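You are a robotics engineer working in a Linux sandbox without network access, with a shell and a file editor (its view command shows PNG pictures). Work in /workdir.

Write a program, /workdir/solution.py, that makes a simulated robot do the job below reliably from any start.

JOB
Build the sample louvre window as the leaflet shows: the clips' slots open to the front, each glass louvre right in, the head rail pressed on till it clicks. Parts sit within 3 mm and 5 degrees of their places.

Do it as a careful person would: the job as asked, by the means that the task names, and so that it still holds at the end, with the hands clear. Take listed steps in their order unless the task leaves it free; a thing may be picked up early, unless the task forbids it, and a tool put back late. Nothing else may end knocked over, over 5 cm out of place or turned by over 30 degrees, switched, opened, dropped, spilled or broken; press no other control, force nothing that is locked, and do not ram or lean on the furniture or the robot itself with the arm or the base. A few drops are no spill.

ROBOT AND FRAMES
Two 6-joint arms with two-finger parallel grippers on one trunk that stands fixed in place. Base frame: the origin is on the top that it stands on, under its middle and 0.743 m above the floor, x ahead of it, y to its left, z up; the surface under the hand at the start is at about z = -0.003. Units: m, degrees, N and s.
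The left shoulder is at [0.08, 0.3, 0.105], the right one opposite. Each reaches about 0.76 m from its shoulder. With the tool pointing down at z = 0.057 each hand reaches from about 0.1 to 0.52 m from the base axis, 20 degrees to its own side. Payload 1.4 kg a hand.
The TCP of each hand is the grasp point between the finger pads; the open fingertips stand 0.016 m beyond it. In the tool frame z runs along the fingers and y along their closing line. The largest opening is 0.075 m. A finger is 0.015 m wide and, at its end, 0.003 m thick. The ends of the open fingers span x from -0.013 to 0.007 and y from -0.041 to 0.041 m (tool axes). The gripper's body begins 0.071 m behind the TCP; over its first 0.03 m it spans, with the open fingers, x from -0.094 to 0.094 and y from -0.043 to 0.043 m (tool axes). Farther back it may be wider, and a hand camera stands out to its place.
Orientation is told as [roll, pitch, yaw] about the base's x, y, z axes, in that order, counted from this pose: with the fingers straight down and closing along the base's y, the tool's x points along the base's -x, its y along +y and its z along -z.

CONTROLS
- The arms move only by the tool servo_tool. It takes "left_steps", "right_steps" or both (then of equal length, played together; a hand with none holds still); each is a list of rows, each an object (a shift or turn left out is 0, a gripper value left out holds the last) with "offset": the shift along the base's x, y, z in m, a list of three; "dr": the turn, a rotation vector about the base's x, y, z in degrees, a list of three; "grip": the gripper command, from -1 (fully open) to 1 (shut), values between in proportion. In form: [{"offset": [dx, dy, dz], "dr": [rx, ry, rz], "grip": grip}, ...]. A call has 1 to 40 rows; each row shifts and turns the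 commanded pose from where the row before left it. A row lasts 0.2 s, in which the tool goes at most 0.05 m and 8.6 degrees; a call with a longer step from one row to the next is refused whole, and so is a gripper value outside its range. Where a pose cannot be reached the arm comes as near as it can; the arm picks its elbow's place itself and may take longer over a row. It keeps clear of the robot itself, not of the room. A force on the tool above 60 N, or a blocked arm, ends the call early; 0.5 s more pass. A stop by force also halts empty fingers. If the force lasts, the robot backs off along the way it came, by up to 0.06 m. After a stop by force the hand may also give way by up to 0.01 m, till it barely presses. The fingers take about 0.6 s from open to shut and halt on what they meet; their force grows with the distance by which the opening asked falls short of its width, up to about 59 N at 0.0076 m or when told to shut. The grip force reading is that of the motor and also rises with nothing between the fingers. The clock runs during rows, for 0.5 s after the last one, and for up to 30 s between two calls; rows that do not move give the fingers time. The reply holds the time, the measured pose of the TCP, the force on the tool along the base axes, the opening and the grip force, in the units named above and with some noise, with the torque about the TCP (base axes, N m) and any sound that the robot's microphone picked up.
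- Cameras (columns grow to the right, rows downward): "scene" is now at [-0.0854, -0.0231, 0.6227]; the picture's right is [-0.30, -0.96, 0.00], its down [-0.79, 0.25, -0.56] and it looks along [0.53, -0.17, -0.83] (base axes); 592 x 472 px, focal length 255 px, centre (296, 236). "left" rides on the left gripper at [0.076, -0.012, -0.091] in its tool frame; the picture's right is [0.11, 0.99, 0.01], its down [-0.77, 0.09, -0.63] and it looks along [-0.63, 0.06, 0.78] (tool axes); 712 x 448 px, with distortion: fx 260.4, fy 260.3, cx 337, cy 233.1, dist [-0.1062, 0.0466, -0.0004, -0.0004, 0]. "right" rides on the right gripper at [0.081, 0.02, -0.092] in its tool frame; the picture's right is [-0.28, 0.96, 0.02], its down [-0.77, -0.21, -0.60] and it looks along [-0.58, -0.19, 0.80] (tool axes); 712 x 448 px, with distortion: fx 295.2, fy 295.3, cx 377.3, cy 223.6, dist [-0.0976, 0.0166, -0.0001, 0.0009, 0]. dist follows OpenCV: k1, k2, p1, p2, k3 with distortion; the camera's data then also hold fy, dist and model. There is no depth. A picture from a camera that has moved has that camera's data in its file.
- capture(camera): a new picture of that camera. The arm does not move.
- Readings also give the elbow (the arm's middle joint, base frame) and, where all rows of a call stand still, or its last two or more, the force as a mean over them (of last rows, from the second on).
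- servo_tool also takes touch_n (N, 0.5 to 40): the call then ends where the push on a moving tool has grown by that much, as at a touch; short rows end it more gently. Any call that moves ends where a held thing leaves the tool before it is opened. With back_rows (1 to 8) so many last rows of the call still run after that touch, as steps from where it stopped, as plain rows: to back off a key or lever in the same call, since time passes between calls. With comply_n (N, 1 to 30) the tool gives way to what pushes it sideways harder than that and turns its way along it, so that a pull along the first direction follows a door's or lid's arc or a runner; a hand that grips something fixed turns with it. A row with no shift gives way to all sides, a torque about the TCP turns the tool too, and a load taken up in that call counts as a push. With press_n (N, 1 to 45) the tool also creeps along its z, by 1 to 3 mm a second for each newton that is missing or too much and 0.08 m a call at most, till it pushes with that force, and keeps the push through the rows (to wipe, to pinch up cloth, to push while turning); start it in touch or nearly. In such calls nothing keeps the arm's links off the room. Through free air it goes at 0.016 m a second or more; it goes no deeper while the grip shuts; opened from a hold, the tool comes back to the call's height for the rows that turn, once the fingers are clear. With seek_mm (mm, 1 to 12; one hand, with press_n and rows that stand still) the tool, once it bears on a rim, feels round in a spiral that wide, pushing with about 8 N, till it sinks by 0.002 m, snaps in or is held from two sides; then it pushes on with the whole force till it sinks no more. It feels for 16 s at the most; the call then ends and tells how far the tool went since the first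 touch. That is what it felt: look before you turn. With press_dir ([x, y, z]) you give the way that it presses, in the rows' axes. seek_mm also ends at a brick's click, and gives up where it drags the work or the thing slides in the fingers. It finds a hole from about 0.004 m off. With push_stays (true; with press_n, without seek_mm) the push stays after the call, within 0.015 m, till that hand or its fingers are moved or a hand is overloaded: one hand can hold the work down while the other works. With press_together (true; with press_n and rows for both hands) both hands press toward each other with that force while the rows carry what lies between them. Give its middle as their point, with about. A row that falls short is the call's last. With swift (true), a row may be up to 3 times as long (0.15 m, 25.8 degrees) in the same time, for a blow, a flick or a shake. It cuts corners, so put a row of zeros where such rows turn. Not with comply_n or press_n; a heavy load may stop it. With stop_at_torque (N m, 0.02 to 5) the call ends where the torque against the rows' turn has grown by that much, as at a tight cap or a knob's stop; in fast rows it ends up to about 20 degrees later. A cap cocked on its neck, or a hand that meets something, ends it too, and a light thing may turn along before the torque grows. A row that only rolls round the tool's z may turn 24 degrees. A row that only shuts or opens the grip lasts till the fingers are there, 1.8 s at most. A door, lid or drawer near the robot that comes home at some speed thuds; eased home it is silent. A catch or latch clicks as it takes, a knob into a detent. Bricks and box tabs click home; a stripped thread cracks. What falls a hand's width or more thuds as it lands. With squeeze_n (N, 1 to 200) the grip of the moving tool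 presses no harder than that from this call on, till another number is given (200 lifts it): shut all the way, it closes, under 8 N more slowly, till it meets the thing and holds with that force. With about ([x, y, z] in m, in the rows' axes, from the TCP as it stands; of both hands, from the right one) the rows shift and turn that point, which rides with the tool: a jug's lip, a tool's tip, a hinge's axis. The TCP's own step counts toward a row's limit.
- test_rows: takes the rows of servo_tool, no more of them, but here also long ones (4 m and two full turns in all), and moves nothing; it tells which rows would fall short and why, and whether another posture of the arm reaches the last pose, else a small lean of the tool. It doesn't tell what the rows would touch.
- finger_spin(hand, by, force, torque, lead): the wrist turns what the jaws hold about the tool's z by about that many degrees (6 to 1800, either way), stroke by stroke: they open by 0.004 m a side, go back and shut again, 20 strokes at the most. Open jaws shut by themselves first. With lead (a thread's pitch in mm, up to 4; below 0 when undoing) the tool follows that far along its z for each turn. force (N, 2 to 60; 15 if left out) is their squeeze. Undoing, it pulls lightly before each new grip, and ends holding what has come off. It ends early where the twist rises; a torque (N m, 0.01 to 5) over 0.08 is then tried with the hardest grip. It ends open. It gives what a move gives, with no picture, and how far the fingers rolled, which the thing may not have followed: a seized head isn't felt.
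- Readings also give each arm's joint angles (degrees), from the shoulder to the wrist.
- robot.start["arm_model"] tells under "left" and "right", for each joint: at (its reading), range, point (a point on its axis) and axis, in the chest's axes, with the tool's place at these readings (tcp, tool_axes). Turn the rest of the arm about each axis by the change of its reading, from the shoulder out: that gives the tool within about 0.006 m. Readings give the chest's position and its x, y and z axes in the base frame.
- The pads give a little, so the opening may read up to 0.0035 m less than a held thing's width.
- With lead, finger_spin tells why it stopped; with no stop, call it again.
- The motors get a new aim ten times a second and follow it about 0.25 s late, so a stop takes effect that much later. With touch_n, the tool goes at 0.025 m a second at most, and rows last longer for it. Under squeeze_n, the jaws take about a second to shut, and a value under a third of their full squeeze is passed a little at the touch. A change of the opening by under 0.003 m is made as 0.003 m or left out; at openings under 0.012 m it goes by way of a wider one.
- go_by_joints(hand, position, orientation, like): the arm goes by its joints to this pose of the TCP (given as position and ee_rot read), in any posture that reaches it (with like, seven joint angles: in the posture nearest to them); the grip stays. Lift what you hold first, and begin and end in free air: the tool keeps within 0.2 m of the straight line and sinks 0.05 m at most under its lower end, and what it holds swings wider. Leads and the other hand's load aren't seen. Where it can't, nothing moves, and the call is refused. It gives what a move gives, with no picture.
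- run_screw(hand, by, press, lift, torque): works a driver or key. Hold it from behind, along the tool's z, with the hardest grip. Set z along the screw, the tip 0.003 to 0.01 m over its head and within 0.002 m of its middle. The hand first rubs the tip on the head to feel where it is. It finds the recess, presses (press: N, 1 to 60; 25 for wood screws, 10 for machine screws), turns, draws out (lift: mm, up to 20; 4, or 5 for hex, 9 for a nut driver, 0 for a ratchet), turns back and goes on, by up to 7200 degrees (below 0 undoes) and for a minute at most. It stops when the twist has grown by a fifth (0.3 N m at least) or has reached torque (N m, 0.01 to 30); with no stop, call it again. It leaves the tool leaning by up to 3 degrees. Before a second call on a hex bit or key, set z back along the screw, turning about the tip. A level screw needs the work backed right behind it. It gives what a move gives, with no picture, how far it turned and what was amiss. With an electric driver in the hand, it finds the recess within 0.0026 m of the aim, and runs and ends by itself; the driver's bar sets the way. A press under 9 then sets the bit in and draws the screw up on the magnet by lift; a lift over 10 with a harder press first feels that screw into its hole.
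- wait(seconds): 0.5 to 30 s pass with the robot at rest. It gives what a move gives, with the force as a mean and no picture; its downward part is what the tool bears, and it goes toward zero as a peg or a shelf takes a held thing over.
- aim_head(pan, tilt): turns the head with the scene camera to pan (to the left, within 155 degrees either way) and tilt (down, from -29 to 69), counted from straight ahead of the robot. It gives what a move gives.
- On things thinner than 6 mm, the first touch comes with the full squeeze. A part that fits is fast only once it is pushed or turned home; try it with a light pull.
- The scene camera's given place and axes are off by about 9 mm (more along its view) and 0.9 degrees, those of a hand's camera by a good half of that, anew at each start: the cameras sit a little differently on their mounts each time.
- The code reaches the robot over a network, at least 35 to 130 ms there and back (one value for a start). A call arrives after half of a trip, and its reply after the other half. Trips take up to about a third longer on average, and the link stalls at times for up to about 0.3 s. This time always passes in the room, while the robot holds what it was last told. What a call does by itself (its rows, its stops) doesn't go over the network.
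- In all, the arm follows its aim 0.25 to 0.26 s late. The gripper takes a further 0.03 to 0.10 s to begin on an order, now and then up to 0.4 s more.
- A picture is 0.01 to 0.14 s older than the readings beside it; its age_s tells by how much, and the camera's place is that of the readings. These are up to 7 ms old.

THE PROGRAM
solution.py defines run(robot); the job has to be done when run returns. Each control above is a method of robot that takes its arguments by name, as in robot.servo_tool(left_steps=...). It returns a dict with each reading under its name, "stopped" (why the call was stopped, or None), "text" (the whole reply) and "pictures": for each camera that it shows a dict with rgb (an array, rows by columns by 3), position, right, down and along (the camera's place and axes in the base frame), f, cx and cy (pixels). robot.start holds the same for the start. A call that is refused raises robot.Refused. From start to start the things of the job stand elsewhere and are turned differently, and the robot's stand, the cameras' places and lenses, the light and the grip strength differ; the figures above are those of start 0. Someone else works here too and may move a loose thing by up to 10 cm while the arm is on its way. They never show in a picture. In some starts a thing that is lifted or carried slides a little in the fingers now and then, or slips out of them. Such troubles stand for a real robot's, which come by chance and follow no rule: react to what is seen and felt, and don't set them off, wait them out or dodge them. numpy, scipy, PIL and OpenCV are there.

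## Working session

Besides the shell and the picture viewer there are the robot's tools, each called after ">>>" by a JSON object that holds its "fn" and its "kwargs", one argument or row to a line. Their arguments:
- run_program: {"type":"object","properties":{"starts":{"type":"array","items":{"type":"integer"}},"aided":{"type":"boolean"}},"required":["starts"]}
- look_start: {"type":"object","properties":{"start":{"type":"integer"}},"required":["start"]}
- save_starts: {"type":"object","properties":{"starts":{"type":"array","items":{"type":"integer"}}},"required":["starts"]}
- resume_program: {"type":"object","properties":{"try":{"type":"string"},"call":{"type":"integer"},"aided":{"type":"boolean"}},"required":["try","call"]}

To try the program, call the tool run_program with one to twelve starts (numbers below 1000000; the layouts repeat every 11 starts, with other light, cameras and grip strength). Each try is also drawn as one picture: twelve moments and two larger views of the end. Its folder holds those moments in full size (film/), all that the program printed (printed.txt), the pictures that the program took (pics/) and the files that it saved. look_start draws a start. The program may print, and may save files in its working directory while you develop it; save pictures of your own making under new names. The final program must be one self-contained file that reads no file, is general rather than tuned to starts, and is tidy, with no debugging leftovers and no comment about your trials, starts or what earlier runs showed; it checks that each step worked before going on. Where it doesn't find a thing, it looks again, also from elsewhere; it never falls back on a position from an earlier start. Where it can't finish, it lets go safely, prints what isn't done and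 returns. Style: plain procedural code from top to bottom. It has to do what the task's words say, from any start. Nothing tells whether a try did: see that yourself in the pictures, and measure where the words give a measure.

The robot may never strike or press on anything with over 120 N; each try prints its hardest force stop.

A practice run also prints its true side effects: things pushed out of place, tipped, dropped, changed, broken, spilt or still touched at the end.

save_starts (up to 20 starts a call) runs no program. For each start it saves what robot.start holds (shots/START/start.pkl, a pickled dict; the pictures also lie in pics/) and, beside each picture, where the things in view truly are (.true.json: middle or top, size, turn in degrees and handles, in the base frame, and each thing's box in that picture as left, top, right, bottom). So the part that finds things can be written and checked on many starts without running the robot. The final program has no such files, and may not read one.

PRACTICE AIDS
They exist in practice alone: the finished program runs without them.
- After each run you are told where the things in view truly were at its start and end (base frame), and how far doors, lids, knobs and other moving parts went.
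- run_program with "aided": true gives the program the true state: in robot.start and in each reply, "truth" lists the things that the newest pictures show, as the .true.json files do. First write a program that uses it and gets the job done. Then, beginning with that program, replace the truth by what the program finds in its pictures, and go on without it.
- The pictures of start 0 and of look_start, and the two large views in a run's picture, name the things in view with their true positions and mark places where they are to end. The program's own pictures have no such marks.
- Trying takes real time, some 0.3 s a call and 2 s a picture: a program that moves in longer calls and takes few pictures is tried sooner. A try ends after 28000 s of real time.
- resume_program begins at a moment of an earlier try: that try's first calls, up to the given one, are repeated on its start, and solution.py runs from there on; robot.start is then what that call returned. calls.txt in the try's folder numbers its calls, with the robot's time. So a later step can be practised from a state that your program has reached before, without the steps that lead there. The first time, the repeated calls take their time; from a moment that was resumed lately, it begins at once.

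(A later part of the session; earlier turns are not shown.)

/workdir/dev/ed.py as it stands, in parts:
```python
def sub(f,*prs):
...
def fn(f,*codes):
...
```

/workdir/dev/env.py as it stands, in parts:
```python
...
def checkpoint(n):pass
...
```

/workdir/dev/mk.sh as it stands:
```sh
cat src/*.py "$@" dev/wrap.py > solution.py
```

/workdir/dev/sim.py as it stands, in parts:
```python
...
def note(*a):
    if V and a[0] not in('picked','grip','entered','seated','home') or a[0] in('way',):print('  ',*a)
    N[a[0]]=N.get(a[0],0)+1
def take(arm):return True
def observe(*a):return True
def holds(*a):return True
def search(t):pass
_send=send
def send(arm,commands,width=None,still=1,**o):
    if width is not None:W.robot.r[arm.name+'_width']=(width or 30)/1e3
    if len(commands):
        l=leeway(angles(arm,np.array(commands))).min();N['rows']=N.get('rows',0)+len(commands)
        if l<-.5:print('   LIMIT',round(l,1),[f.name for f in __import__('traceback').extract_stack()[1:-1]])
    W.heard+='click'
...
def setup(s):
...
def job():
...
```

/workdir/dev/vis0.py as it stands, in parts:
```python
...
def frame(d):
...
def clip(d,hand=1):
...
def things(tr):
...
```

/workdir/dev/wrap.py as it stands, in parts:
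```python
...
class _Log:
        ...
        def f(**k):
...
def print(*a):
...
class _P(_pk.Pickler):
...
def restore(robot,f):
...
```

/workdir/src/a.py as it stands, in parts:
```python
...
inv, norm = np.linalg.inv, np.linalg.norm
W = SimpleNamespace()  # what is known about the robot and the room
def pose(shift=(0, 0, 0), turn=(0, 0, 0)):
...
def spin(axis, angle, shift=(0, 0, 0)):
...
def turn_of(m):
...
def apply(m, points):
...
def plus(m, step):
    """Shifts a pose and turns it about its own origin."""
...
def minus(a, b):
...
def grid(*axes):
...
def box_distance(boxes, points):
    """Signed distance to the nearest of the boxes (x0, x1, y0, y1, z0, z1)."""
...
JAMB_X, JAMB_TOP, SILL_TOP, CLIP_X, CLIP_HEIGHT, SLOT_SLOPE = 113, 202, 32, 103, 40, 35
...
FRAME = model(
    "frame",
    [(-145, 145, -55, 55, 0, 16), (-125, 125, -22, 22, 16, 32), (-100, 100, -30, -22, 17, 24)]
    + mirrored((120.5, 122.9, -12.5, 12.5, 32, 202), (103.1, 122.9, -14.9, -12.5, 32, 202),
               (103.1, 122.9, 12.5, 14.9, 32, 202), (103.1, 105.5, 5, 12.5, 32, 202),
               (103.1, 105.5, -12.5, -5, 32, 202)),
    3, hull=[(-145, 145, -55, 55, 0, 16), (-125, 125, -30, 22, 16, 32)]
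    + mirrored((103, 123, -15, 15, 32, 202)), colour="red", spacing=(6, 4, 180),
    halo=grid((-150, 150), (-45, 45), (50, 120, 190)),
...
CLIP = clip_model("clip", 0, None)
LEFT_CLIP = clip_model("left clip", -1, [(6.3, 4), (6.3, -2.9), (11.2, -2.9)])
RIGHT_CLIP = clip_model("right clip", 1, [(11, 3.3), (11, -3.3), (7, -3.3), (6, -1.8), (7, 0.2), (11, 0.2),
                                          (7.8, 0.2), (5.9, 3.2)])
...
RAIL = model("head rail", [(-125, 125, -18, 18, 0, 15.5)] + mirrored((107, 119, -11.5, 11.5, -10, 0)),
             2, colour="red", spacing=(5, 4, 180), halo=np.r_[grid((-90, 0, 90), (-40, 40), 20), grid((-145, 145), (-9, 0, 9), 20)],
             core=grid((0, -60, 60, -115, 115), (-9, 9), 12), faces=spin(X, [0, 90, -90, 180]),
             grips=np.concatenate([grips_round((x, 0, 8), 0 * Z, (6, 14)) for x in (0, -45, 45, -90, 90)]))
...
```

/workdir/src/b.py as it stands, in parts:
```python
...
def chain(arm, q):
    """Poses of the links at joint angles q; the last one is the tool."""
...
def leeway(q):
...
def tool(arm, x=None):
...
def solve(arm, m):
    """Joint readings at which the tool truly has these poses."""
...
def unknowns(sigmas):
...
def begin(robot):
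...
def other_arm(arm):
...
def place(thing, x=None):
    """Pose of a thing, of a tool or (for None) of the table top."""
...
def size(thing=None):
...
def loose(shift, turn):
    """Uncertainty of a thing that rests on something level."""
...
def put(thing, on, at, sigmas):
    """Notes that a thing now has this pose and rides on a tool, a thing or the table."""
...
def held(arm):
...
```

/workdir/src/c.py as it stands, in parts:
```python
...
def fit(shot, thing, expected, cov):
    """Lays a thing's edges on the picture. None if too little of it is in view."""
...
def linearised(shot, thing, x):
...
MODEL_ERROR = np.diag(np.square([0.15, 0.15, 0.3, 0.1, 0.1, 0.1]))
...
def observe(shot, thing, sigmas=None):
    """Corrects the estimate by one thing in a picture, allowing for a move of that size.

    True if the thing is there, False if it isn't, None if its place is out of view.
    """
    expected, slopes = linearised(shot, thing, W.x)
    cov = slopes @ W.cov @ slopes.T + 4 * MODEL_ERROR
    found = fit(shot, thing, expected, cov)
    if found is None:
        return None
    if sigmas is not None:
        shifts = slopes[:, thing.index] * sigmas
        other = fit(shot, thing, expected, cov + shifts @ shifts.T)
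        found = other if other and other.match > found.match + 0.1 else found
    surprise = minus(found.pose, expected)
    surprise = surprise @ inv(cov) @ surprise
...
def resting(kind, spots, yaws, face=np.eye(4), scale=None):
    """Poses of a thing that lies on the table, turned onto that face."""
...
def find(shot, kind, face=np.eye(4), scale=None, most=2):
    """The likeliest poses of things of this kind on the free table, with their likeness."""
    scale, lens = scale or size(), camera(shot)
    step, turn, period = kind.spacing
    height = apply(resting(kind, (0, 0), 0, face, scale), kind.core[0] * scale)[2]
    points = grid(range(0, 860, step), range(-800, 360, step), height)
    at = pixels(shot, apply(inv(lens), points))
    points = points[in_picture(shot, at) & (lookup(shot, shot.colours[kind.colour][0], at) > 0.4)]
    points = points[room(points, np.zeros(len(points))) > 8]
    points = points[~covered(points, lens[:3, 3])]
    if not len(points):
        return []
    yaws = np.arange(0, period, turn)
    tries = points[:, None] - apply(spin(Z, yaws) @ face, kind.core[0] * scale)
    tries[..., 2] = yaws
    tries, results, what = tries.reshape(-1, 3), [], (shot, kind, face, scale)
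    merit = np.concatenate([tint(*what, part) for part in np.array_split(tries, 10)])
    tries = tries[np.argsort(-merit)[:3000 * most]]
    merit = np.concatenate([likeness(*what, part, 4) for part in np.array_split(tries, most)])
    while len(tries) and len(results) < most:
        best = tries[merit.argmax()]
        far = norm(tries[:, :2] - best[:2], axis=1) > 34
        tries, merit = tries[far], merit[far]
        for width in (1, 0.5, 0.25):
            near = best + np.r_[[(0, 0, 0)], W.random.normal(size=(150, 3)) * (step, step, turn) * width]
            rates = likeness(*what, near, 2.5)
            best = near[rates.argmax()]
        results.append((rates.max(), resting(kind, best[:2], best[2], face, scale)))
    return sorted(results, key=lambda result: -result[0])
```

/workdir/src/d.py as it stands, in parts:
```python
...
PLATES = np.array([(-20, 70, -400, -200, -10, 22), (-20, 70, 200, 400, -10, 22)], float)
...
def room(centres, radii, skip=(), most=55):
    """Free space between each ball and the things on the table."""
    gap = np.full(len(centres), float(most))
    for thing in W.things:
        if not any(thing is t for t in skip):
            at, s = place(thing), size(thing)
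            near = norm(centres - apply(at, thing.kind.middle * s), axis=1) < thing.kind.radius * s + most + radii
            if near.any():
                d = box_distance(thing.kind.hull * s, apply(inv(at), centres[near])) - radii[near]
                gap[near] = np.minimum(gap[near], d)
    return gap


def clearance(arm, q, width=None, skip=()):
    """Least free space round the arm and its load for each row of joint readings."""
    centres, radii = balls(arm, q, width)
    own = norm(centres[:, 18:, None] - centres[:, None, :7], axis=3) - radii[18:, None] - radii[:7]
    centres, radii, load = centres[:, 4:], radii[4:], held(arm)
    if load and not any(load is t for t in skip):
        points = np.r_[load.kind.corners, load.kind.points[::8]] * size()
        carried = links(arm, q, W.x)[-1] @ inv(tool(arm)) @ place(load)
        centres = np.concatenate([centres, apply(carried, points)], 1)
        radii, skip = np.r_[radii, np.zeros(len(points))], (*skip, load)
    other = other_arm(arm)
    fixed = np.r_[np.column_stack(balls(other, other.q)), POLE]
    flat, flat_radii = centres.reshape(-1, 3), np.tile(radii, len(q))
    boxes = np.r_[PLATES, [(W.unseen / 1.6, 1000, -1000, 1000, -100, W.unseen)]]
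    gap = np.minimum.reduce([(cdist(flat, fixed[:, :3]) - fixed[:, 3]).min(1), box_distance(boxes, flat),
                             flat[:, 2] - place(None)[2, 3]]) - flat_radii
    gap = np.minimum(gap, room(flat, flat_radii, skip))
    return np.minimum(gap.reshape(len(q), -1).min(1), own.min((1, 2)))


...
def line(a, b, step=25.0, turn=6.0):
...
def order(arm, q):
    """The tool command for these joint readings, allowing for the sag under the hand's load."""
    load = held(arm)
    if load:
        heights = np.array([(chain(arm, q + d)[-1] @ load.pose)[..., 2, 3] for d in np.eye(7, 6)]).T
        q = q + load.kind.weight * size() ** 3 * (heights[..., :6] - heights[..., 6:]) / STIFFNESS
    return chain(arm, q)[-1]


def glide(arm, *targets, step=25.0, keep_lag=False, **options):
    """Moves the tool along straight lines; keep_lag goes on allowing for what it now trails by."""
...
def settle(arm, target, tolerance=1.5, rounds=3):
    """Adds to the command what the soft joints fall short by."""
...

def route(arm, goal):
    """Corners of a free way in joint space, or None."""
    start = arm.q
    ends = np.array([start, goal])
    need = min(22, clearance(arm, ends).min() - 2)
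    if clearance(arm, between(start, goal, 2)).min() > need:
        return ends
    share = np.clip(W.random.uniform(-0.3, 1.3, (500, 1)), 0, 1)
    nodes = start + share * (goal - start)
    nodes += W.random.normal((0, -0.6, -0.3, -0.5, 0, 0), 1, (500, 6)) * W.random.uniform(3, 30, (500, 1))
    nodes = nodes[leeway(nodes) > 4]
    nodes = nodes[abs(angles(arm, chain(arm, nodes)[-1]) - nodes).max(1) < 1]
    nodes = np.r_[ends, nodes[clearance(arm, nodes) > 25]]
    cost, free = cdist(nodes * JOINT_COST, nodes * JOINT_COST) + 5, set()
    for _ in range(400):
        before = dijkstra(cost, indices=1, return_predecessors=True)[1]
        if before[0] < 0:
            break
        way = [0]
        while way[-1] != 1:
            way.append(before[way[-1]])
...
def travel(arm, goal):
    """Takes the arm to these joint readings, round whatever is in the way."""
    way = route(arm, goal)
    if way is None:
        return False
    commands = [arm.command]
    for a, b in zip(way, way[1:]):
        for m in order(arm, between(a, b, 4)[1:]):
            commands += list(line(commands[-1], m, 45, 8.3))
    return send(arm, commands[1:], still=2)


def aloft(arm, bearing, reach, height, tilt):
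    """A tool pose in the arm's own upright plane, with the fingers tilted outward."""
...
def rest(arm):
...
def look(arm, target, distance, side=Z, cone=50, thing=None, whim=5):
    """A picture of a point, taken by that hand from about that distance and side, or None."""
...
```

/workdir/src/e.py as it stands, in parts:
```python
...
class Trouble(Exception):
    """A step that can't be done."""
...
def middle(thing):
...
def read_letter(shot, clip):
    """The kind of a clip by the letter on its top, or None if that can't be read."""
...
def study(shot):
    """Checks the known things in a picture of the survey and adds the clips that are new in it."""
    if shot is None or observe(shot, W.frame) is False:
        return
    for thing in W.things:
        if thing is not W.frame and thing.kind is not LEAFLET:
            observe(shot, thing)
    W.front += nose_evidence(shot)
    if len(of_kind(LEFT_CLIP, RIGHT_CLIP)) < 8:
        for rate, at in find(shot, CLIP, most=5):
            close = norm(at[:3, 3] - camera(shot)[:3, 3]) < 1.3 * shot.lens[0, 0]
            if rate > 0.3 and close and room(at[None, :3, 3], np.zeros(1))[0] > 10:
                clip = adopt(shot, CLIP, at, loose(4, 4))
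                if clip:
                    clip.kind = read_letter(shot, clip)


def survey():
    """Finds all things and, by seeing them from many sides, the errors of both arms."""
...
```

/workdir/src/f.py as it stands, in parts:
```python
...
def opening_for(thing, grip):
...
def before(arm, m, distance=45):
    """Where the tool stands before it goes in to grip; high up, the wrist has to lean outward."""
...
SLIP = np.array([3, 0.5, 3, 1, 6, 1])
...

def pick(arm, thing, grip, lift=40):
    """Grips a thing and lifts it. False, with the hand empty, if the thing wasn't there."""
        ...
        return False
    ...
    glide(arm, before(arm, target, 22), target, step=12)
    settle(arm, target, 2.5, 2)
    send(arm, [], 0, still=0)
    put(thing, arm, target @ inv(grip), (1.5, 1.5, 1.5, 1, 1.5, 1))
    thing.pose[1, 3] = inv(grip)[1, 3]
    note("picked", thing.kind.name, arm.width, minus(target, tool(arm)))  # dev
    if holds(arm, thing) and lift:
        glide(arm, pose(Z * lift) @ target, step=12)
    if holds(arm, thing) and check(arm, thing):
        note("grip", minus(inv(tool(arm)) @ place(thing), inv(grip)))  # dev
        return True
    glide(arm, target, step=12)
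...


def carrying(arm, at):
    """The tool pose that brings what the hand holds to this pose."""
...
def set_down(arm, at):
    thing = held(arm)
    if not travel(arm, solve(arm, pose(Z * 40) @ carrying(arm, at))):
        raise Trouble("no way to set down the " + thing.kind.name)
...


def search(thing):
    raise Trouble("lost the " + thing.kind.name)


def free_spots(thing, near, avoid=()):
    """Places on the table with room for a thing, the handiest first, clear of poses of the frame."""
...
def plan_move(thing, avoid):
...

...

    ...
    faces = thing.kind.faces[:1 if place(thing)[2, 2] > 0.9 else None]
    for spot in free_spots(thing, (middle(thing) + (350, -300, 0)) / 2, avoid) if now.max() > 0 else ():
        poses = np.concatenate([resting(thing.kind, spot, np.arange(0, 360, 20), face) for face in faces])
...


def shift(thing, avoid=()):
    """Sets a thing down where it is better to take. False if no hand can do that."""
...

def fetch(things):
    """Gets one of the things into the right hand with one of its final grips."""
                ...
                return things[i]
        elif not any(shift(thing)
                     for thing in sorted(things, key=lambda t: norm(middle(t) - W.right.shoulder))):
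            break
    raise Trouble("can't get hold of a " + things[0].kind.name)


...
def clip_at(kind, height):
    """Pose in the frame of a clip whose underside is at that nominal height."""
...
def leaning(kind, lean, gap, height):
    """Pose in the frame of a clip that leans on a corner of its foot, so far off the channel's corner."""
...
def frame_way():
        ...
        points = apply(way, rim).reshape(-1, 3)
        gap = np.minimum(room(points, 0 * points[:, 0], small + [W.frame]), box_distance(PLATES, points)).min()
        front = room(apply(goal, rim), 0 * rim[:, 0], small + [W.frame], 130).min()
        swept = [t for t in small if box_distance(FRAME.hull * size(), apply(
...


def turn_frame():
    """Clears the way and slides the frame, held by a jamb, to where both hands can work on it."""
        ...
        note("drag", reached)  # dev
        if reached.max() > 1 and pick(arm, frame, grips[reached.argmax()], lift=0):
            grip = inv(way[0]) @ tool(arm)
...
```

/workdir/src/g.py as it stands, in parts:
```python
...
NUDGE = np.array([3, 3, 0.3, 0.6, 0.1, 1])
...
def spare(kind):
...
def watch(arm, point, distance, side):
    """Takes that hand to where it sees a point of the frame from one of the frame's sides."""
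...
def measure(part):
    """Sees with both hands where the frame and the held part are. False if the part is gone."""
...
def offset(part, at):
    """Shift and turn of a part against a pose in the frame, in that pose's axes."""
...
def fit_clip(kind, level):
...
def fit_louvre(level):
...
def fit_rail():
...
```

```bash
cd /workdir && python - <<'E'
exec(open('dev/ed.py').read())
sub('f','''def search(thing):
    raise Trouble("lost the " + thing.kind.name)


''','','def pick(arm, thing, grip, lift=40):','''def above(arm, m):
    """Where the tool takes a thing that it lifts: straight up, if it can."""
    return pose(Z * 40) @ m if leeway(solve(arm, pose(Z * 40) @ m)) > 3 else before(arm, m)


def pick(arm, thing, grip):''','''    if holds(arm, thing) and lift:
        glide(arm, pose(Z * lift) @ target, step=12)''','''    if holds(arm, thing) and thing is not W.frame:
        glide(arm, above(arm, target), step=10)''',', lift=0)',')',
'solve(arm, pose(Z * 40) @ carrying(arm, at))','solve(arm, above(arm, carrying(arm, at)))',
'''def fetch(things):''','''def rake(thing):
    """Pulls a thing that lies too far off nearer: a clip pinched at its top, the rail under the fingertips."""
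    arm, pinch = W.right, thing is not W.rail
    opening, top = 75 * pinch, apply(place(thing), thing.kind.corners * size())[:, 2].max()
    bearing = np.degrees(np.arctan2(*(middle(thing) - arm.shoulder)[1::-1]))
    hands = np.array([spin(Z, bearing) @ spin(Y, 180 - tilt) @ spin(Z, roll, -15 * Z) for tilt, roll
                      in grid(range(20, 70, 3), (0, 15, -15, 30, -30) if pinch else (0, 30, -30, 60, -60))])
    ways = []
    for x, veer in grid((0,) if pinch else (-105, 105), (0, -15, 15, -30, 30, -45, 45)):
        tip = apply(place(thing), (thing.kind.middle + x * X) * size()) + apply(spin(Z, bearing), 7 * X)
        tip[2] = top - 11 * pinch
        tips = apply(spin(Z, bearing + veer, tip), grid(-np.arange(0, 100 if pinch else 200, 15), 0, 0))
        tips = tips[:3 + np.cumprod(room(tips[3:] * (1, 1, 0), np.full(len(tips) - 3, 30), [thing]) > 0).sum()]
        firsts = pose(tip) @ hands
        for hand in hands[np.minimum(*(leeway(solve(arm, before(arm, firsts, d))) for d in (0, 45))) > 3]:
            q = solve(arm, pose(tips) @ hand)
            count = np.cumprod((leeway(q) > 3) & (clearance(arm, q, opening, [thing]) > 5)).sum()
            if count > 2:
                ways.append((count - norm(tip - arm.shoulder) / 40 - abs(veer) / 30, pose(tips[:count]) @ hand))
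                break
    if not ways:
        return False
    way = inv(place(thing)) @ max(ways, key=lambda w: w[0])[1]
    note("rake", thing.kind.name, middle(thing), len(way), way[0][:3, 3], solve(arm, place(thing) @ way[0]))  # dev
    if approach(arm, thing, way[0], opening):
        way = place(thing) @ way
        send(arm, [], 0, still=0)
        glide(arm, *(pose(-Z * (0 if pinch else 22)) @ way), step=8)
        put(thing, None, pose((way[-1] - way[0])[:3, 3] * (1 if pinch else 0.6)) @ place(thing), loose(9, 9))
        send(arm, [], opening, still=0)
        glide(arm, way[-1], before(arm, way[-1]), step=15)
        search(thing)
    return True


def fetch(things):''',
'''        elif not any(shift(thing)
                     for thing in sorted(things, key=lambda t: norm(middle(t) - W.right.shoulder))):
            break''','''        else:
            things.sort(key=lambda t: norm(middle(t) - W.right.shoulder))
            if not any(map(shift, things)) and not any(map(rake, things)):
                break''',
'''def pick(arm, thing, grip):
    """Grips a thing and lifts it. False, with the hand empty, if the thing wasn't there."""
    opening = opening_for(thing, grip)
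''','''def approach(arm, thing, grip, opening):
    """Takes the empty hand to a grip. False if there is no way or the thing isn't there."""
''','''    settle(arm, target, 2.5, 2)
''','''    settle(arm, target, 2.5, 2)
    return True


def pick(arm, thing, grip):
    """Grips a thing and lifts it. False, with the hand empty, if that fails."""
    if not approach(arm, thing, grip, opening_for(thing, grip)):
        return False
    target = place(thing) @ grip
''')
sub('d','''    way = route(arm, goal)
    if way is None:
        return False
''','''    way = next((w for w in (route(arm, goal, gap) for gap in (22, 22, 16, 10)) if w is not None), None)
    if way is None or leeway(goal) < 0:
        return False
''','def route(arm, goal):','def route(arm, goal, gap):','need = min(22, ','need = min(gap, ','nodes[clearance(arm, nodes) > 25]','nodes[clearance(arm, nodes) > gap + 3]')
fn('e','''
def views_round(spot):
    """Pictures of a place, of its surroundings and then of the whole table."""
    yield from map(take, W.arms)
    near = spot * (1, 1, 0) + grid((0, -90, 90), (0, -90, 90), 20)
    for i, point in enumerate(np.r_[near, grid((300, 500, 120, 680), (-350, -150, 50, -500, 200), 20)]):
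        arm = W.left if point[1] > 50 else W.right
        if i == 2:
            rest(W.left), rest(W.right)
            yield take(None)
        yield look(arm, point, 250, cone=60, whim=60)


def turn_letter_out(clip):
    """Settles which end of a clip, whose outline is known, bears its letter. False if it is another clip."""
    for _ in range(4):
        end = place(clip)[:3, 2]
        arm = W.left if middle(clip)[1] > 50 else W.right
        for each in (arm, other_arm(arm)) if end[2] > -0.5 else ():
            shot = look(each, middle(clip), 190, end + 0.9 * Z, 35 + 25 * end[2], clip, whim=60)
            if shot:
                if not observe(shot, clip, loose(3, 3)):
                    return False
                if read_letter(shot, clip):
                    return read_letter(shot, clip) is clip.kind
                break
        clip.pose = clip.pose @ spin(X, 180)
    clip.pose = clip.pose @ spin(X, 180)
    return place(clip)[2, 2] < -0.5


def search(thing):
    """Finds a thing again that isn't where it was thought to be."""
    note("search", thing.kind.name, middle(thing))  # dev
    kind, last = CLIP if hasattr(thing.kind, "letter") else thing.kind, place(thing)
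    away = pose(-1000 * Z)
    for shot in filter(None, views_round(middle(thing))):
        if thing is not W.frame:
            observe(shot, W.frame)
        put(thing, None, away, loose(4, 4))
        found = [f for face in kind.faces[:5] for f in find(shot, kind, face) if f[0] > 0.3]
        matches = []
        for _, at in found:
            put(thing, None, at, loose(5, 4))
            fitted = fit(shot, thing, *expect(shot, thing)[:2])
            matches.append(fitted.match + 0.03 * at[2, 2] if fitted and fitted.count > 50 else 0)
        note("cands", np.round(matches, 2))  # dev
        if found and max(matches) > 0.58:
            put(thing, None, found[np.argmax(matches)][1], loose(5, 4))
            if observe(shot, thing) and (kind is not CLIP or read_letter(shot, thing) is thing.kind
                                         or turn_letter_out(thing)):
                note("found", middle(thing), turn_of(place(thing)))  # dev
                return
        put(thing, None, last, loose(4, 4))
    raise Trouble("the " + thing.kind.name + " is not to be found")
''')
sub('c','''    expected, slopes = linearised(shot, thing, W.x)
    cov = slopes @ W.cov @ slopes.T + 4 * MODEL_ERROR
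''','''    expected, cov, slopes = expect(shot, thing)
''','''def observe(''','''def expect(shot, thing):
    """A thing's pose before the camera, its uncertainty, and how it hangs on the unknowns."""
    expected, slopes = linearised(shot, thing, W.x)
    return expected, slopes @ W.cov @ slopes.T + 4 * MODEL_ERROR, slopes


def observe(''')
sub('a','''colour="red", spacing=(6, 4, 180),''','''colour="red", spacing=(6, 4, 180), faces=spin(X, [0]),''','''2, colour="red", spacing=(5, 4, 180), halo''','''2, weight=1.2, colour="red", spacing=(5, 4, 180),
             halo''')
sub('dev/sim.py','def search(t):pass','''def search(t):
    if t is W.rail:
        g=W.raked;e=apply(g[0],[(113*size(),0,0),(-113*size(),0,0)]);e=e if g[1]>0 else e[::-1];d=(place(t)-g[0])[:3,3]/.6
        for i in range(20):e[0]+=d/20;e[1]=e[0]+(e[1]-e[0])/norm(e[1]-e[0])*226*size()
        put(t,None,resting(RAIL,e.mean(0)[:2],np.degrees(np.arctan2(*(e[1]-e[0])[1::-1]))),loose(1,1))
_ap=approach
def approach(arm,t,g,o):W.raked=place(t),g[0,3];return _ap(arm,t,g,o)''',"or a[0] in('way',)","")
E
cat > dev/sims.sh <<'E'
echo "$@" | tr ' ' '\n' | OMP_NUM_THREADS=1 xargs -P2 -n2 python dev/sim.py 2>&1
E
sh dev/sims.sh 1 3 4 6 8 9 10 5
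```

```text
   LIMIT -2.0 ['job', 'fit_clip', 'fetch', 'shift', 'pick', 'approach', 'approach', 'glide']
4 ok {'rows': 2231, 'drag': 1, 'level': 4, 'shift': 6, 'rake': 1} 27 s
1 ok {'rows': 2203, 'drag': 1, 'level': 4, 'shift': 5, 'rake': 1} 27 s
6 ok {'rows': 2047, 'drag': 1, 'level': 4, 'shift': 3, 'rake': 1} 16 s
3 no way to set down the left clip {'rows': 67, 'shift': 1} 28 s
8 ok {'rows': 2157, 'drag': 1, 'level': 4, 'shift': 5, 'rake': 1} 17 s
9 can't get hold of a right clip {'rows': 1689, 'shift': 4, 'drag': 2, 'level': 3} 19 s
   LIMIT -2.0 ['job', 'fit_rail', 'fetch', 'shift', 'pick', 'approach', 'approach', 'glide']
10 no way to set down the head rail {'rows': 2587, 'shift': 11, 'drag': 2, 'level': 4, 'rake': 2} 65 s
5 ok {'rows': 2240, 'drag': 1, 'shift': 8, 'level': 4} 29 s
```

```bash
cd /workdir && cat > dev/q.py <<'E'
__name__='x';exec(open('dev/sim.py').read());V=1;N={}
_r=route
def route(arm,goal,gap):
    w=_r(arm,goal,gap)
    if w is None:print('noroute',arm.name,arm.q,goal,clearance(arm,np.array([arm.q,goal])),tool(arm)[:3,3],chain(arm,goal)[-1][:3,3]);_P(open('/tmp/w.pkl','wb')).dump(vars(W));raise SystemExit
    return w
setup(int(sys.argv[1]));job()
E
python dev/q.py 3 | tail -5 & python dev/q.py 10 | tail -5; wait
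cat > dev/q2.py <<'E'
__name__='x';exec(open('dev/sim.py').read());V=1;N={}
setup(9);W.things=[];arm=W.right
for z,op in((26,75),(24,0)):
  for roll in(0,15,-15,30,-30,45,-45,60,-60,90,-90):
    g=grid(range(20,80,3),range(600,800,5));m=spin(Y,180-g[:,0],np.c_[g[:,1]+60,0*g[:,0]-300,0*g[:,0]+z+place(None)[2,3]])@spin(Z,roll,-15*Z);q=solve(arm,m)
    ok=(leeway(q)>3)&(clearance(arm,q,op)>5);print(z,roll,g[ok][g[ok][:,1].argmax()] if ok.any() else None,end='; ')
  print()
E
python dev/q2.py
```

```text
   way [ 365.97 -176.38] 48.00000000000001 -158.0 2
   shift left clip 98 right [363.   -44.    12.61] [ 200. -400.] -160.00000000000003
noroute right [ 25.82  17.22 102.37  52.9   71.11 109.93] [-48.35   6.43 116.43  75.18  82.81  20.45] [34.55  7.37] [363.47 -50.28  68.43] [ 203.46 -407.04   72.15]
   shift right clip 92 right [ 580.   -240.     22.02] [ 580. -240.] 40.0
   rake head rail [ 751.   -153.     14.57] 13 [-106.81    6.15   22.97] [  5.27  70.18  37.36   9.06  84.04 -63.07]
   shift head rail 134 right [661.11 -95.28  14.57] [ 260. -380.] 40.0
   LIMIT -2.0 ['job', 'fit_rail', 'fetch', 'shift', 'pick', 'approach', 'approach', 'glide']
noroute right [ -2.01  60.96  30.    73.48  59.86 109.49] [-82.48  -1.06 128.4   69.26  64.99  53.85] [46.83 40.  ] [ 626.5  -199.94   91.63] [ 182.77 -446.7    74.52]
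26 0 [ 50. 685.]; 26 15 [ 53. 695.]; 26 -15 [ 50. 685.]; 26 30 [ 53. 700.]; 26 -30 [ 53. 700.]; 26 45 [ 38. 640.]; 26 -45 [ 38. 640.]; 26 60 [ 32. 625.]; 26 -60 [ 32. 625.]; 26 90 [ 29. 630.]; 26 -90 [ 29. 630.]; 
24 0 [ 50. 685.]; 24 15 [ 53. 695.]; 24 -15 [ 50. 685.]; 24 30 [ 56. 710.]; 24 -30 [ 53. 700.]; 24 45 [ 62. 735.]; 24 -45 [ 56. 715.]; 24 60 [ 71. 760.]; 24 -60 [ 62. 740.]; 24 90 [ 68. 765.]; 24 -90 [ 68. 765.]; 
```

```bash
cd /workdir && python - <<'E'
exec(open('dev/ed.py').read())
sub('d','''    share = np.clip(W.random.uniform(-0.3, 1.3, (500, 1)), 0, 1)
    nodes = start + share * (goal - start)
    nodes += W.random.normal((0, -0.6, -0.3, -0.5, 0, 0), 1, (500, 6)) * W.random.uniform(3, 30, (500, 1))
''','''    share = np.clip(W.random.uniform(-0.3, 1.3, (600, 4)), 0, 1)
    share[::2, 1:3] = share[::2, :1]
    nodes = start + share[:, [0, 1, 1, 1, 2, 2]] * (goal - start)
    nodes[:, 1:5] += share[:, 3:] ** 2 * (resting_joints(arm) - nodes)[:, 1:5]
    nodes += W.random.normal((0, -0.6, -0.3, -0.5, 0, 0), 1, (600, 6)) * W.random.uniform(2, 25, (600, 1))
''','''    own = norm(centres[:, 18:, None] - centres[:, None, :7], axis=3) - radii[18:, None] - radii[:7]
    centres, radii, load = centres[:, 4:], radii[4:], held(arm)
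''','''    load = held(arm)
''','''    other = other_arm(arm)
''','''    own = norm(centres[:, 18:, None] - centres[:, None, :7], axis=3) - radii[18:, None] - radii[:7]
    centres, radii, other = centres[:, 4:], radii[4:], other_arm(arm)
''')
fn('d','''
def resting_joints(arm):
    return solve(arm, aloft(arm, 5 if arm is W.right else -15, 260, 360, 52))


def rest(arm):
    return travel(arm, resting_joints(arm))
''')
fn('f','''
def free_spots(thing, avoid):
    """Places on the table with room for a thing, the handiest first, clear of these poses of the frame."""
    spots = grid(range(120, 640, 20), range(-560, 200, 20), 15)
    spots = spots[[cv2.pointPolygonTest(W.top, (x, y), True) > 30 for x, y, _ in spots]]
    gap = np.minimum(room(spots, 0, [thing], thing.kind.radius + 50), box_distance(PLATES, spots))
    for at in avoid:
        gap = np.minimum(gap, box_distance(FRAME.hull * size(), apply(inv(at), spots)) - 5)
    reach = norm((spots - W.right.shoulder)[:, :2], axis=1)
    cost, chosen = norm(spots - middle(thing), axis=1) / 12 + ((reach - 380) / 25) ** 2 - gap, []
    for i in np.argsort(cost):
        if gap[i] > 38 and all(norm(spots[i, :2] - c) > 60 for c in chosen):
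            chosen.append(spots[i, :2])
    return chosen[:10]
''','''
def plan_rake(thing, pinch):
    """Tool poses that pull a thing toward the right shoulder as far as there is room, or None."""
    arm, ways = W.right, []
    top = apply(place(thing), thing.kind.corners * size())[:, 2].max()
    outward = spin(Z, np.degrees(np.arctan2(*(middle(thing) - arm.shoulder)[1::-1])))
    tilts, rolls = grid(range(20, 72, 3), (0, 15, -15, 30, -30) if pinch else (0, 30, -30, 60, -60)).T
    hands = outward @ spin(Y, 180 - tilts) @ spin(Z, rolls, -15 * Z)
    for x, beyond, veer in grid((-105, 105) if thing is W.rail else 0, (7, 0, -7) if pinch else 8,
                                (0, -15, 15, -30, 30, -45, 45)):
        tip = apply(place(thing), (thing.kind.middle + x * X) * size()) + apply(outward, beyond * X)
        tip[2] = top - 10 * pinch
        tips = apply(spin(Z, veer, tip) @ outward, grid(-np.arange(0, 200 if x else 100, 15), 0, 0))
        tips = tips[:3 + np.cumprod(room(tips[3:] * (1, 1, 0), 30, [thing]) > 0).sum()]
        slack = np.min([leeway(solve(arm, before(arm, pose(tip) @ hands, d))) for d in (0, 45)], 0)
        for hand in hands[slack > 3]:
            q = solve(arm, pose(tips) @ hand)
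            count = np.cumprod((leeway(q) > 3) & (clearance(arm, q, 70 * pinch, [thing]) > 4)).sum()
            if count > 2:
                merit = count + beyond - norm(tip - arm.shoulder) / 40 - abs(veer) / 30
                ways.append((merit, pose(tips[:count]) @ hand))
                break
    return max(ways, key=lambda way: way[0])[1] if ways else None


def rake(thing):
    """Pulls a thing nearer that lies too far off: pinched at its top, or else under the fingertips."""
    arm = W.right
    for pinch in (False,) if thing is W.rail else (True, False):
        way = plan_rake(thing, pinch)
        if way is None:
            continue
        way = inv(place(thing)) @ way
        note("rake", thing.kind.name, pinch, middle(thing), len(way), way[0][:3, 3], solve(arm, place(thing) @ way[0]))  # dev
        if approach(arm, thing, way[0], 70 * pinch):
            way = place(thing) @ way
            send(arm, [], 0, still=0)
            glide(arm, *(pose(Z * (0 if pinch else -22)) @ way), step=8, width=75 * pinch)
            put(thing, None, pose((way[-1] - way[0])[:3, 3] * (1 if pinch else 0.6)) @ place(thing), loose(9, 9))
            glide(arm, way[-1], before(arm, way[-1]), step=15)
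            search(thing)
        return True
    return False
''')
sub('f','free_spots(thing, (middle(thing) + (350, -300, 0)) / 2, avoid)','free_spots(thing, avoid)','0 * points[:, 0], small','0, small','0 * rim[:, 0], small','0, small')
sub('d','''    gap = np.full(len(centres), float(most))
''','''    gap, radii = np.full(len(centres), float(most)), np.broadcast_to(radii, len(centres))
''')
sub('c','np.zeros(len(points))','0');sub('e','np.zeros(1)','0')
E
sh dev/sims.sh 3 9 10 7 103 109 110 106 121 132
```

```text
   LIMIT -2.0 ['job', 'fit_rail', 'fetch', 'shift', 'pick', 'approach', 'approach', 'glide']
10 ok {'rows': 2631, 'shift': 11, 'drag': 2, 'level': 4, 'rake': 2} 30 s
3 ok {'rows': 2754, 'shift': 10, 'drag': 2, 'level': 4, 'rake': 3} 38 s
7 ok {'rows': 2231, 'shift': 8, 'drag': 1, 'level': 4} 23 s
9 ok {'rows': 2208, 'shift': 6, 'drag': 2, 'level': 4, 'rake': 1} 18 s
103 ok {'rows': 2095, 'shift': 4, 'drag': 3, 'level': 4, 'rake': 1} 17 s
   LIMIT -2.0 ['job', 'fit_rail', 'fetch', 'pick', 'glide']
   LIMIT -2.0 ['job', 'fit_rail', 'travel']
110 ok {'rows': 2196, 'shift': 5, 'drag': 2, 'level': 4} 17 s
106 ok {'rows': 2297, 'shift': 10, 'drag': 1, 'level': 4} 23 s
109 ok {'rows': 2357, 'drag': 1, 'level': 4, 'shift': 7, 'rake': 1} 27 s
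121 ok {'rows': 2279, 'drag': 1, 'shift': 8, 'level': 4} 22 s
132 ok {'rows': 2335, 'shift': 7, 'drag': 2, 'level': 4} 22 s
```

```bash
cd /workdir && cat > dev/t4.py <<'E'

def run(robot):
    begin(robot);survey();checkpoint('survey')
    turn_frame();checkpoint('frame')
    for level in range(4):
        fit_clip(LEFT_CLIP,level);checkpoint(f'L{level}');fit_clip(RIGHT_CLIP,level);checkpoint(f'R{level}')
        fit_louvre(level);checkpoint(f'G{level}')
    fit_rail();checkpoint('rail')
E
sh dev/mk.sh dev/t4.py
cat > dev/o.sh <<'E'
# brief view of the newest run(s)
n=${1:-$(ls runs | tail -1 | cut -c1-3)}
for d in runs/${n}*; do echo "== $d"; grep -v '^   #\| nose \| letter \| picked \| grip \|\^\^\|~~' $d/out.txt | sed 's/  */ /g; s/CHECKPOINT/CK/' | cut -c1-${2:-130}; done
E
```

```text
(no output)
```

>>> {"fn": "run_program", "kwargs": {
  "starts": [33,43]
}}

```text
start 33: the program ran to its end; ended at 916 s after 517 calls; force stops 0; side effects: lv right1 is still touched; picture: runs/022_start33/film.png
truly, at the start (base frame, m): louvre frame middle [0.33, -0.171, 0.094], turned -152.0 degrees; left blade clip middle [0.518, -0.406, 0.016], turned -76.0 degrees; right blade clip middle [0.069, -0.081, 0.016], turned 124.0 degrees; glass louvre middle [0.33, 0.125, 0.038], turned 129.0 degrees; left blade clip middle [0.12, -0.133, 0.016], turned 130.0 degrees; right blade clip middle [0.395, -0.431, 0.016], turned -87.0 degrees; glass louvre middle [0.301, 0.102, 0.038], turned 129.0 degrees; left blade clip middle [0.107, 0.095, 0.016], turned -42.0 degrees; right blade clip middle [0.165, -0.047, 0.016], turned -6.0 degrees; glass louvre middle [0.273, 0.079, 0.038], turned 129.0 degrees; left blade clip middle [0.415, -0.51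, 0.016], turned 135.0 degrees; right blade clip middle [0.367, -0.327, 0.016], turned 93.0 degrees; glass louvre middle [0.245, 0.056, 0.038], turned 129.0 degrees; head rail middle [0.605, -0.337, 0.009], turned 111.0 degrees; blade stand middle [0.287, 0.09, 0.009], turned 129.0 degrees; leaflet middle [0.264, -0.601, 0.129], turned 128.0 degrees
truly, at the end (base frame, m): louvre frame middle [0.356, -0.164, 0.094], turned -155.0 degrees; left blade clip middle [0.446, -0.123, 0.161], turned -155.0 degrees; right blade clip middle [0.266, -0.205, 0.085], turned -156.0 degrees; glass louvre middle [0.351, -0.15, 0.052], turned -156.0 degrees; left blade clip middle [0.447, -0.122, 0.123], turned -156.0 degrees; right blade clip middle [0.262, -0.202, 0.229], turned -155.0 degrees; glass louvre middle [0.351, -0.15, 0.09], turned -155.0 degrees; left blade clip middle [0.447, -0.122, 0.046], turned -156.0 degrees; right blade clip middle [0.266, -0.205, 0.123], turned -155.0 degrees; glass louvre middle [0.351, -0.15, 0.128], turned -156.0 degrees; left blade clip middle [0.447, -0.122, 0.085], turned -156.0 degrees; right blade clip middle [0.266, -0.205, 0.046], turned -155.0 degrees; glass louvre middle [0.245, 0.056, 0.038], turned 129.0 degrees; head rail middle [0.605, -0.337, 0.009], turned 111.0 degrees; blade stand middle [0.287, 0.09, 0.009], turned 129.0 degrees; leaflet middle [0.264, -0.601, 0.129], turned 128.0 degrees

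start 43: the program ran to its end; ended at 832 s after 434 calls; force stops 0; side effects: lv right2 is still touched; picture: runs/022_start43/film.png
truly, at the start (base frame, m): louvre frame middle [0.426, -0.134, 0.099], turned 63.0 degrees; left blade clip middle [0.666, -0.35, 0.016], turned -27.0 degrees; right blade clip middle [0.703, -0.272, 0.016], turned -43.0 degrees; glass louvre middle [0.374, 0.205, 0.039], turned 157.0 degrees; left blade clip middle [0.243, 0.011, 0.016], turned -24.0 degrees; right blade clip middle [0.178, 0.122, 0.016], turned 0.0 degrees; glass louvre middle [0.359, 0.169, 0.039], turned 157.0 degrees; left blade clip middle [0.064, -0.09, 0.016], turned 166.0 degrees; right blade clip middle [0.626, -0.221, 0.016], turned 28.0 degrees; glass louvre middle [0.343, 0.133, 0.039], turned 157.0 degrees; left blade clip middle [0.249, -0.111, 0.016], turned -171.0 degrees; right blade clip middle [0.565, -0.303, 0.016], turned 152.0 degrees; glass louvre middle [0.328, 0.097, 0.039], turned 157.0 degrees; head rail middle [0.751, -0.153, 0.008], turned 112.0 degrees; blade stand middle [0.351, 0.151, 0.009], turned 157.0 degrees; leaflet middle [0.568, -0.527, 0.127], turned 134.0 degrees
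truly, at the end (base frame, m): louvre frame middle [0.393, -0.191, 0.099], turned -164.0 degrees; left blade clip middle [0.666, -0.35, 0.016], turned -27.0 degrees; right blade clip middle [0.703, -0.272, 0.016], turned -43.0 degrees; glass louvre middle [0.39, -0.176, 0.054], turned -164.0 degrees; left blade clip middle [0.495, -0.163, 0.13], turned -164.0 degrees; right blade clip middle [0.291, -0.22, 0.09], turned -164.0 degrees; glass louvre middle [0.39, -0.177, 0.095], turned -164.0 degrees; left blade clip middle [0.496, -0.163, 0.089], turned -164.0 degrees; right blade clip middle [0.286, -0.223, 0.244], turned -164.0 degrees; glass louvre middle [0.343, 0.133, 0.039], turned 157.0 degrees; left blade clip middle [0.495, -0.163, 0.049], turned -164.0 degrees; right blade clip middle [0.291, -0.22, 0.049], turned -164.0 degrees; glass louvre middle [0.328, 0.097, 0.039], turned 157.0 degrees; head rail middle [0.751, -0.153, 0.008], turned 112.0 degrees; blade stand middle [0.351, 0.151, 0.009], turned 157.0 degrees
```

```bash
cd /workdir; sh dev/o.sh
```

```text
== runs/022_start33
 @20 leaflet 0.44 [ 335. -545.05 131.39 0.98]
 @40 CK survey
 @40 way [ 379.88 -170.76] -151.95453297341575 -158.0 0
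 @40 drag [ 0 0 0 0 0 25 25 0 0 10 0 0 0 25 25 0 0 0 0 0 0 0 0 0 0 25 0 0 0 25 0 0 0 0 0 0 0 0 0 0 0 25 0 0 0 25 0 0 0 0 0 0 0 0 0
 0 25 0 0 0 0 0 0]
 @51 CK frame
 @71 entered [ 0.17 0.32 -19.95 -0.87 -0.33 0.55]
 @74 seated True True [ 0.32 0.1 0.12 0.01 -0.03 -0.06]
 @75 CK L0
 @96 entered [ 2.57 0.13 0.89 0.33 -3.82 -0.11]
 @106 entered [ 2.33 0.79 0.92 0.2 -3.96 -0.1 ]
 @116 entered [ -0.81 -0.39 -15.37 0.73 -0.58 0.21]
 @119 seated True True [-0.16 0. 0.11 -0.18 -0.26 0.22]
 @120 CK R0
 @144 entered [ 1.92 0.09 30.46 -0.06 0.64 -0.34]
 @147 home True [-1.11 -0.13 0.01 -0.01 -0.38 -0.19]
 @150 seated True True [-0.75 -0.55 -0.54 -0.34 -0.21 -0.09]
 @151 CK G0
 @172 entered [ 0.19 0.48 -17.43 -1.04 -0.4 0.37]
 @175 seated True True [ 0.18 -0.05 0.02 0.09 0.27 0.36]
 @176 CK L1
 @176 shift right clip 110 right [ 70.87 -80.22 16.76] [120. 60.] -19.999999999999993
 @210 entered [ 1.68 0.97 1.03 0.82 -3.51 0.31]
 @220 entered [ 1.04 1.13 1.03 0.95 -3.53 0.71]
 @231 entered [ 1.46 0.42 1. 0.71 -3.55 0.23]
 @243 entered [ -0.57 0.33 -13.31 0.36 0.22 0.84]
 @246 seated True True [-0.05 -0.01 0. -0.26 -0.22 1.31]
 @247 CK R1
 @270 entered [ 1.97 0.4 29.61 -0.13 0.28 -0.22]
 @273 home True [-1.03 0.19 -0.17 -0.2 -0.16 -0.23]
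 @276 seated True True [ 0.72 0.39 0.14 -0.64 0.11 -0.18]
 @277 CK G1
 @277 shift left clip 104 right [ 121.6 -131.99 17.27] [120. 60.] -80.00000000000003
 @316 entered [ -0.21 0.49 -18.18 -0.56 -0.74 0.23]
 @319 seated True True [-0.04 0.01 0.11 0.3 0.06 -1.34]
 @320 CK L2
 @320 shift right clip 98 right [165.32 -46.27 17.19] [140. 20.] 80.0
 @359 entered [ 6.52 0.47 1.15 -0.36 -3.52 0.23]
 @371 entered [ -0.31 -0.41 -14.16 0.17 -0.08 0.25]
 @374 seated True True [ 0.18 -0.01 0.02 -0.36 -0.25 0.43]
 @375 CK R2
 @398 entered [ 1.94 0.6 29.67 -0.4 0.65 -0.29]
 @401 home True [-1.21 -0.26 -0.88 -0.03 -0.37 -0.29]
 @404 seated True True [-0.34 -0.36 -0.45 -0.61 -0.19 -0.04]
 @405 CK G2
 @405 shift left clip 141 right [ 518.28 -401.72 16.42] [ 480. -340.] 180.0
 @442 entered [ -0.14 0.62 -18.07 -1.13 -0.79 -0.19]
 @445 seated True True [ 0.23 -0.08 -0.23 0.11 0.23 -0.7 ]
 @446 CK L3
 @446 shift right clip 147 right [ 395.5 -427.72 17.17] [ 400. -440.] -19.999999999999993
 @484 entered [ 6.16 -1. 1.02 -0.03 -3.91 0.17]
 @494 entered [ 5.51 -1.28 0.94 0.12 -3.96 0.02]
 @505 entered [ 7.15 0.35 0.98 0.25 -3.8 0.81]
 @516 entered [ 5.52 -1.08 0.93 0.02 -3.78 0.28]
Traceback (most recent call last):
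 File "solution.py", line 1557, in run
 try:_run(L)
 File "solution.py", line 1528, in run
 fit_clip(LEFT_CLIP,level);checkpoint(f'L{level}');fit_clip(RIGHT_CLIP,level);checkpoint(f'R{level}')
 File "solution.py", line 1423, in fit_clip
 raise Trouble("a clip doesn't go into its channel")
<run_path>.Trouble: a clip doesn't go into its channel

cpu 102 real 1218 calls 518
== runs/022_start43
 @20 leaflet 0.39 [ 636.51 -465.02 136.43 0.96]
 @46 CK survey
 @46 way [ 379.88 -170.76] 62.756738652162056 -158.00000000000006 1
 @46 shift left clip 111 right [ 246.58 -110.47 17.84] [120. 20.] -40.00000000000002
 @60 drag [ 0 0 0 0 0 0 0 0 2 0 0 9 0 0 0 0 0 4 0 0 0 0 0 0 4 0 0 16 0 0 0 0 0 4 0 0 0 0 0 0 4 0 0 19 9 0 0 0 0 4 0 0 0 0 1 0
 4 0 0 20 9 0 0 22]
 @72 drag [0 0 0 0 0 0 0 0 0 0 0 0 0 4 0 2 0 0 0 0 0 0 1 0 0 4 0 0 0 4 0 2 0 0 0 0 0 0 2 0 0 4 0 0 0 4 0 1 0 0 0 0 0 0 2 0 0 4 0 0
 @82 CK frame
 @102 entered [ 0.18 0.09 -20.7 -0.48 -1.18 -0.81]
 @105 seated True True [-0.11 -0.09 0.1 0.16 0.06 -1.54]
 @106 CK L0
 @127 entered [ 9.12 0.48 1.94 -0.14 -4.76 0.34]
 @137 entered [ 8.34 -1.92 2.04 0.06 -4.82 0.01]
 @149 entered [ -0.96 -0.61 -12.68 0.65 -0.77 0.65]
 @152 seated True True [-0.28 0.25 -0.08 -0.2 -0.06 1.5 ]
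 @153 CK R0
 @177 entered [ 1.86 0.59 33.25 -0.16 0.43 -0.18]
 @180 home True [-0.69 0.54 -0.2 0.1 -0.47 -0.01]
 @183 seated True True [-0.76 -0.24 -0.35 -0.16 -0.17 -0.05]
 @184 CK G0
 @184 shift left clip 141 right [ 60.88 -90.31 18.41] [120. 20.] -80.00000000000003
 @217 entered [ -0.44 0.4 -20.02 -0.35 -0.81 0.32]
 @220 seated True True [-0.54 0.02 0.22 0.28 0.19 0.02]
 @221 CK L1
 @221 shift right clip 135 right [174.61 122.02 18.64] [160. 80.] 119.99999999999999
 @259 entered [ 8.72 -0.62 1.91 -0.07 -4.97 -0.97]
 @271 entered [ -0.54 -0. -13.53 -0.21 1.78 1.01]
 @274 seated True True [-0.56 -0.01 0.17 -0.38 -0.17 0.49]
 @275 CK R1
 @298 entered [ 2.42 -0.4 31.16 1.23 1.13 -0.3 ]
 @301 home True [-0.75 0.26 0.22 0.29 -0.57 -0.14]
 @304 seated True True [-0.53 -0.32 -0.79 -0.53 0. 0.13]
 @305 CK G1
 @305 shift left clip 98 right [240.31 10.98 18.65] [240. 20.] -120.00000000000001
 @342 entered [ 0.15 0.77 -18.68 -0.57 -1.16 0.27]
 @345 seated True True [-0.34 0.03 0.2 0. 0.17 -0.06]
 @346 CK L2
 @346 shift right clip 129 right [ 623.43 -220.74 18.85] [380. -40.] 140.0
 @362 shift right clip 129 right [377.79 -40.63 18.8 ] [360. -40.] 40.0
 @400 entered [ 9.29 -0.3 2.09 -0.17 -4.76 0.38]
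 @412 entered [ 7.21 -0.74 1.67 0.36 -4.4 0.26]
 @422 entered [ 8.44 -1.66 1.85 0.29 -4.77 -0.04]
 @433 entered [11.04 0.2 2.38 0.14 -4.11 -0.09]
Traceback (most recent call last):
 File "solution.py", line 1557, in run
 try:_run(L)
 File "solution.py", line 1528, in run
 fit_clip(LEFT_CLIP,level);checkpoint(f'L{level}');fit_clip(RIGHT_CLIP,level);checkpoint(f'R{level}')
 File "solution.py", line 1423, in fit_clip
 raise Trouble("a clip doesn't go into its channel")
<run_path>.Trouble: a clip doesn't go into its channel

cpu 102 real 963 calls 435
```

```bash
cd /workdir && ls runs | tail -3 && cat > dev/t5.py <<'E'

def run(robot):
    global trace
    trace=lambda *a:0
    restore(robot,'/workdir/runs/022_start43/ck_L0.pkl')
    arm=W.right;clip=fetch(spare(RIGHT_CLIP));mouth=clip_at(clip.kind, JAMB_TOP)
    corner = np.array([-17, -12, -20]) * size()
    def at(lean, gap, height, pull=0):
        return carrying(arm, place(W.frame) @ pose(X*pull) @ leaning(clip.kind, lean, gap, height))
    def where():return apply(inv(place(W.frame)@mouth)@place(clip),corner)-corner
    def see():
        s=take(W.left);observe(s,W.frame,NUDGE);observe(s,clip,SLIP)
    travel(arm, solve(arm, at(0.7, 2, 25)))
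    watch(W.left, (clip.kind.side * CLIP_X, 0, 170), 240, (0, -1, 0.5));measure(clip)
    for i,(p,e) in enumerate(((0,0),(3,0),(3,1.5),(3,-1.5),(6,0),(6,1.5),(6,-1.5),(9,0),(9,1.5),(9,-1.5))):
        glide(arm, *[at(0,0,12), at(1, 2, 18), at(1, 2+e, 8)][0 if i else 2:],step=5);see();o=[p,e]
        settle(arm, at(1, 2+e, 5), 0.8);o+=[where()]
        lag=minus(arm.command, order(arm, arm.q))
        for w in((1,2+e,-3),(1,2+e,-10,p/3),(1,-1.5+e,-10,p),(0,-1.5+e,-11,p),(0,0,-16)):
            send(arm,line(arm.command,plus(order(arm,solve(arm,at(*w))),lag),2,2),still=0);o+=[where()]
        see();note(*[np.round(x,1) for x in o],offset(clip,mouth)[:3].round(1),place(W.frame)[:2,3].round(1))
E
sh dev/mk.sh dev/t5.py
```

```text
021_start43
022_start33
022_start43
```

>>> {"fn": "resume_program", "kwargs": {
  "try": "022_start43",
  "call": 106
}}

```text
start 43: the program ran to its end; ended at 433 s after 110 calls; force stops 0; side effects: lv right3 is still touched; picture: runs/023_start43/film.png
truly, at the start (base frame, m): louvre frame middle [0.426, -0.134, 0.099], turned 63.0 degrees; left blade clip middle [0.666, -0.35, 0.016], turned -27.0 degrees; right blade clip middle [0.703, -0.272, 0.016], turned -43.0 degrees; glass louvre middle [0.374, 0.205, 0.039], turned 157.0 degrees; left blade clip middle [0.243, 0.011, 0.016], turned -24.0 degrees; right blade clip middle [0.178, 0.122, 0.016], turned 0.0 degrees; glass louvre middle [0.359, 0.169, 0.039], turned 157.0 degrees; left blade clip middle [0.064, -0.09, 0.016], turned 166.0 degrees; right blade clip middle [0.626, -0.221, 0.016], turned 28.0 degrees; glass louvre middle [0.343, 0.133, 0.039], turned 157.0 degrees; left blade clip middle [0.249, -0.111, 0.016], turned -171.0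 degrees; right blade clip middle [0.565, -0.303, 0.016], turned 152.0 degrees; glass louvre middle [0.328, 0.097, 0.039], turned 157.0 degrees; head rail middle [0.751, -0.153, 0.008], turned 112.0 degrees; blade stand middle [0.351, 0.151, 0.009], turned 157.0 degrees; leaflet middle [0.568, -0.527, 0.127], turned 134.0 degrees
truly, at the end (base frame, m): louvre frame middle [0.391, -0.191, 0.099], turned -164.0 degrees; left blade clip middle [0.666, -0.35, 0.016], turned -27.0 degrees; right blade clip middle [0.703, -0.272, 0.016], turned -43.0 degrees; glass louvre middle [0.374, 0.205, 0.039], turned 157.0 degrees; left blade clip middle [0.243, 0.011, 0.016], turned -24.0 degrees; right blade clip middle [0.178, 0.122, 0.016], turned 0.0 degrees; glass louvre middle [0.359, 0.169, 0.039], turned 157.0 degrees; left blade clip middle [0.064, -0.09, 0.016], turned 166.0 degrees; right blade clip middle [0.626, -0.221, 0.016], turned 28.0 degrees; glass louvre middle [0.343, 0.133, 0.039], turned 157.0 degrees; left blade clip middle [0.493, -0.162, 0.049], turned -166.0 degrees; right blade clip middle [0.29, -0.22, 0.207], turned -165.0 degrees; glass louvre middle [0.328, 0.097, 0.039], turned 157.0 degrees; head rail middle [0.751, -0.153, 0.008], turned 112.0 degrees; blade stand middle [0.351, 0.151, 0.009], turned 157.0 degrees; leaflet middle [0.568, -0.527, 0.127], turned 134.0 degrees
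```

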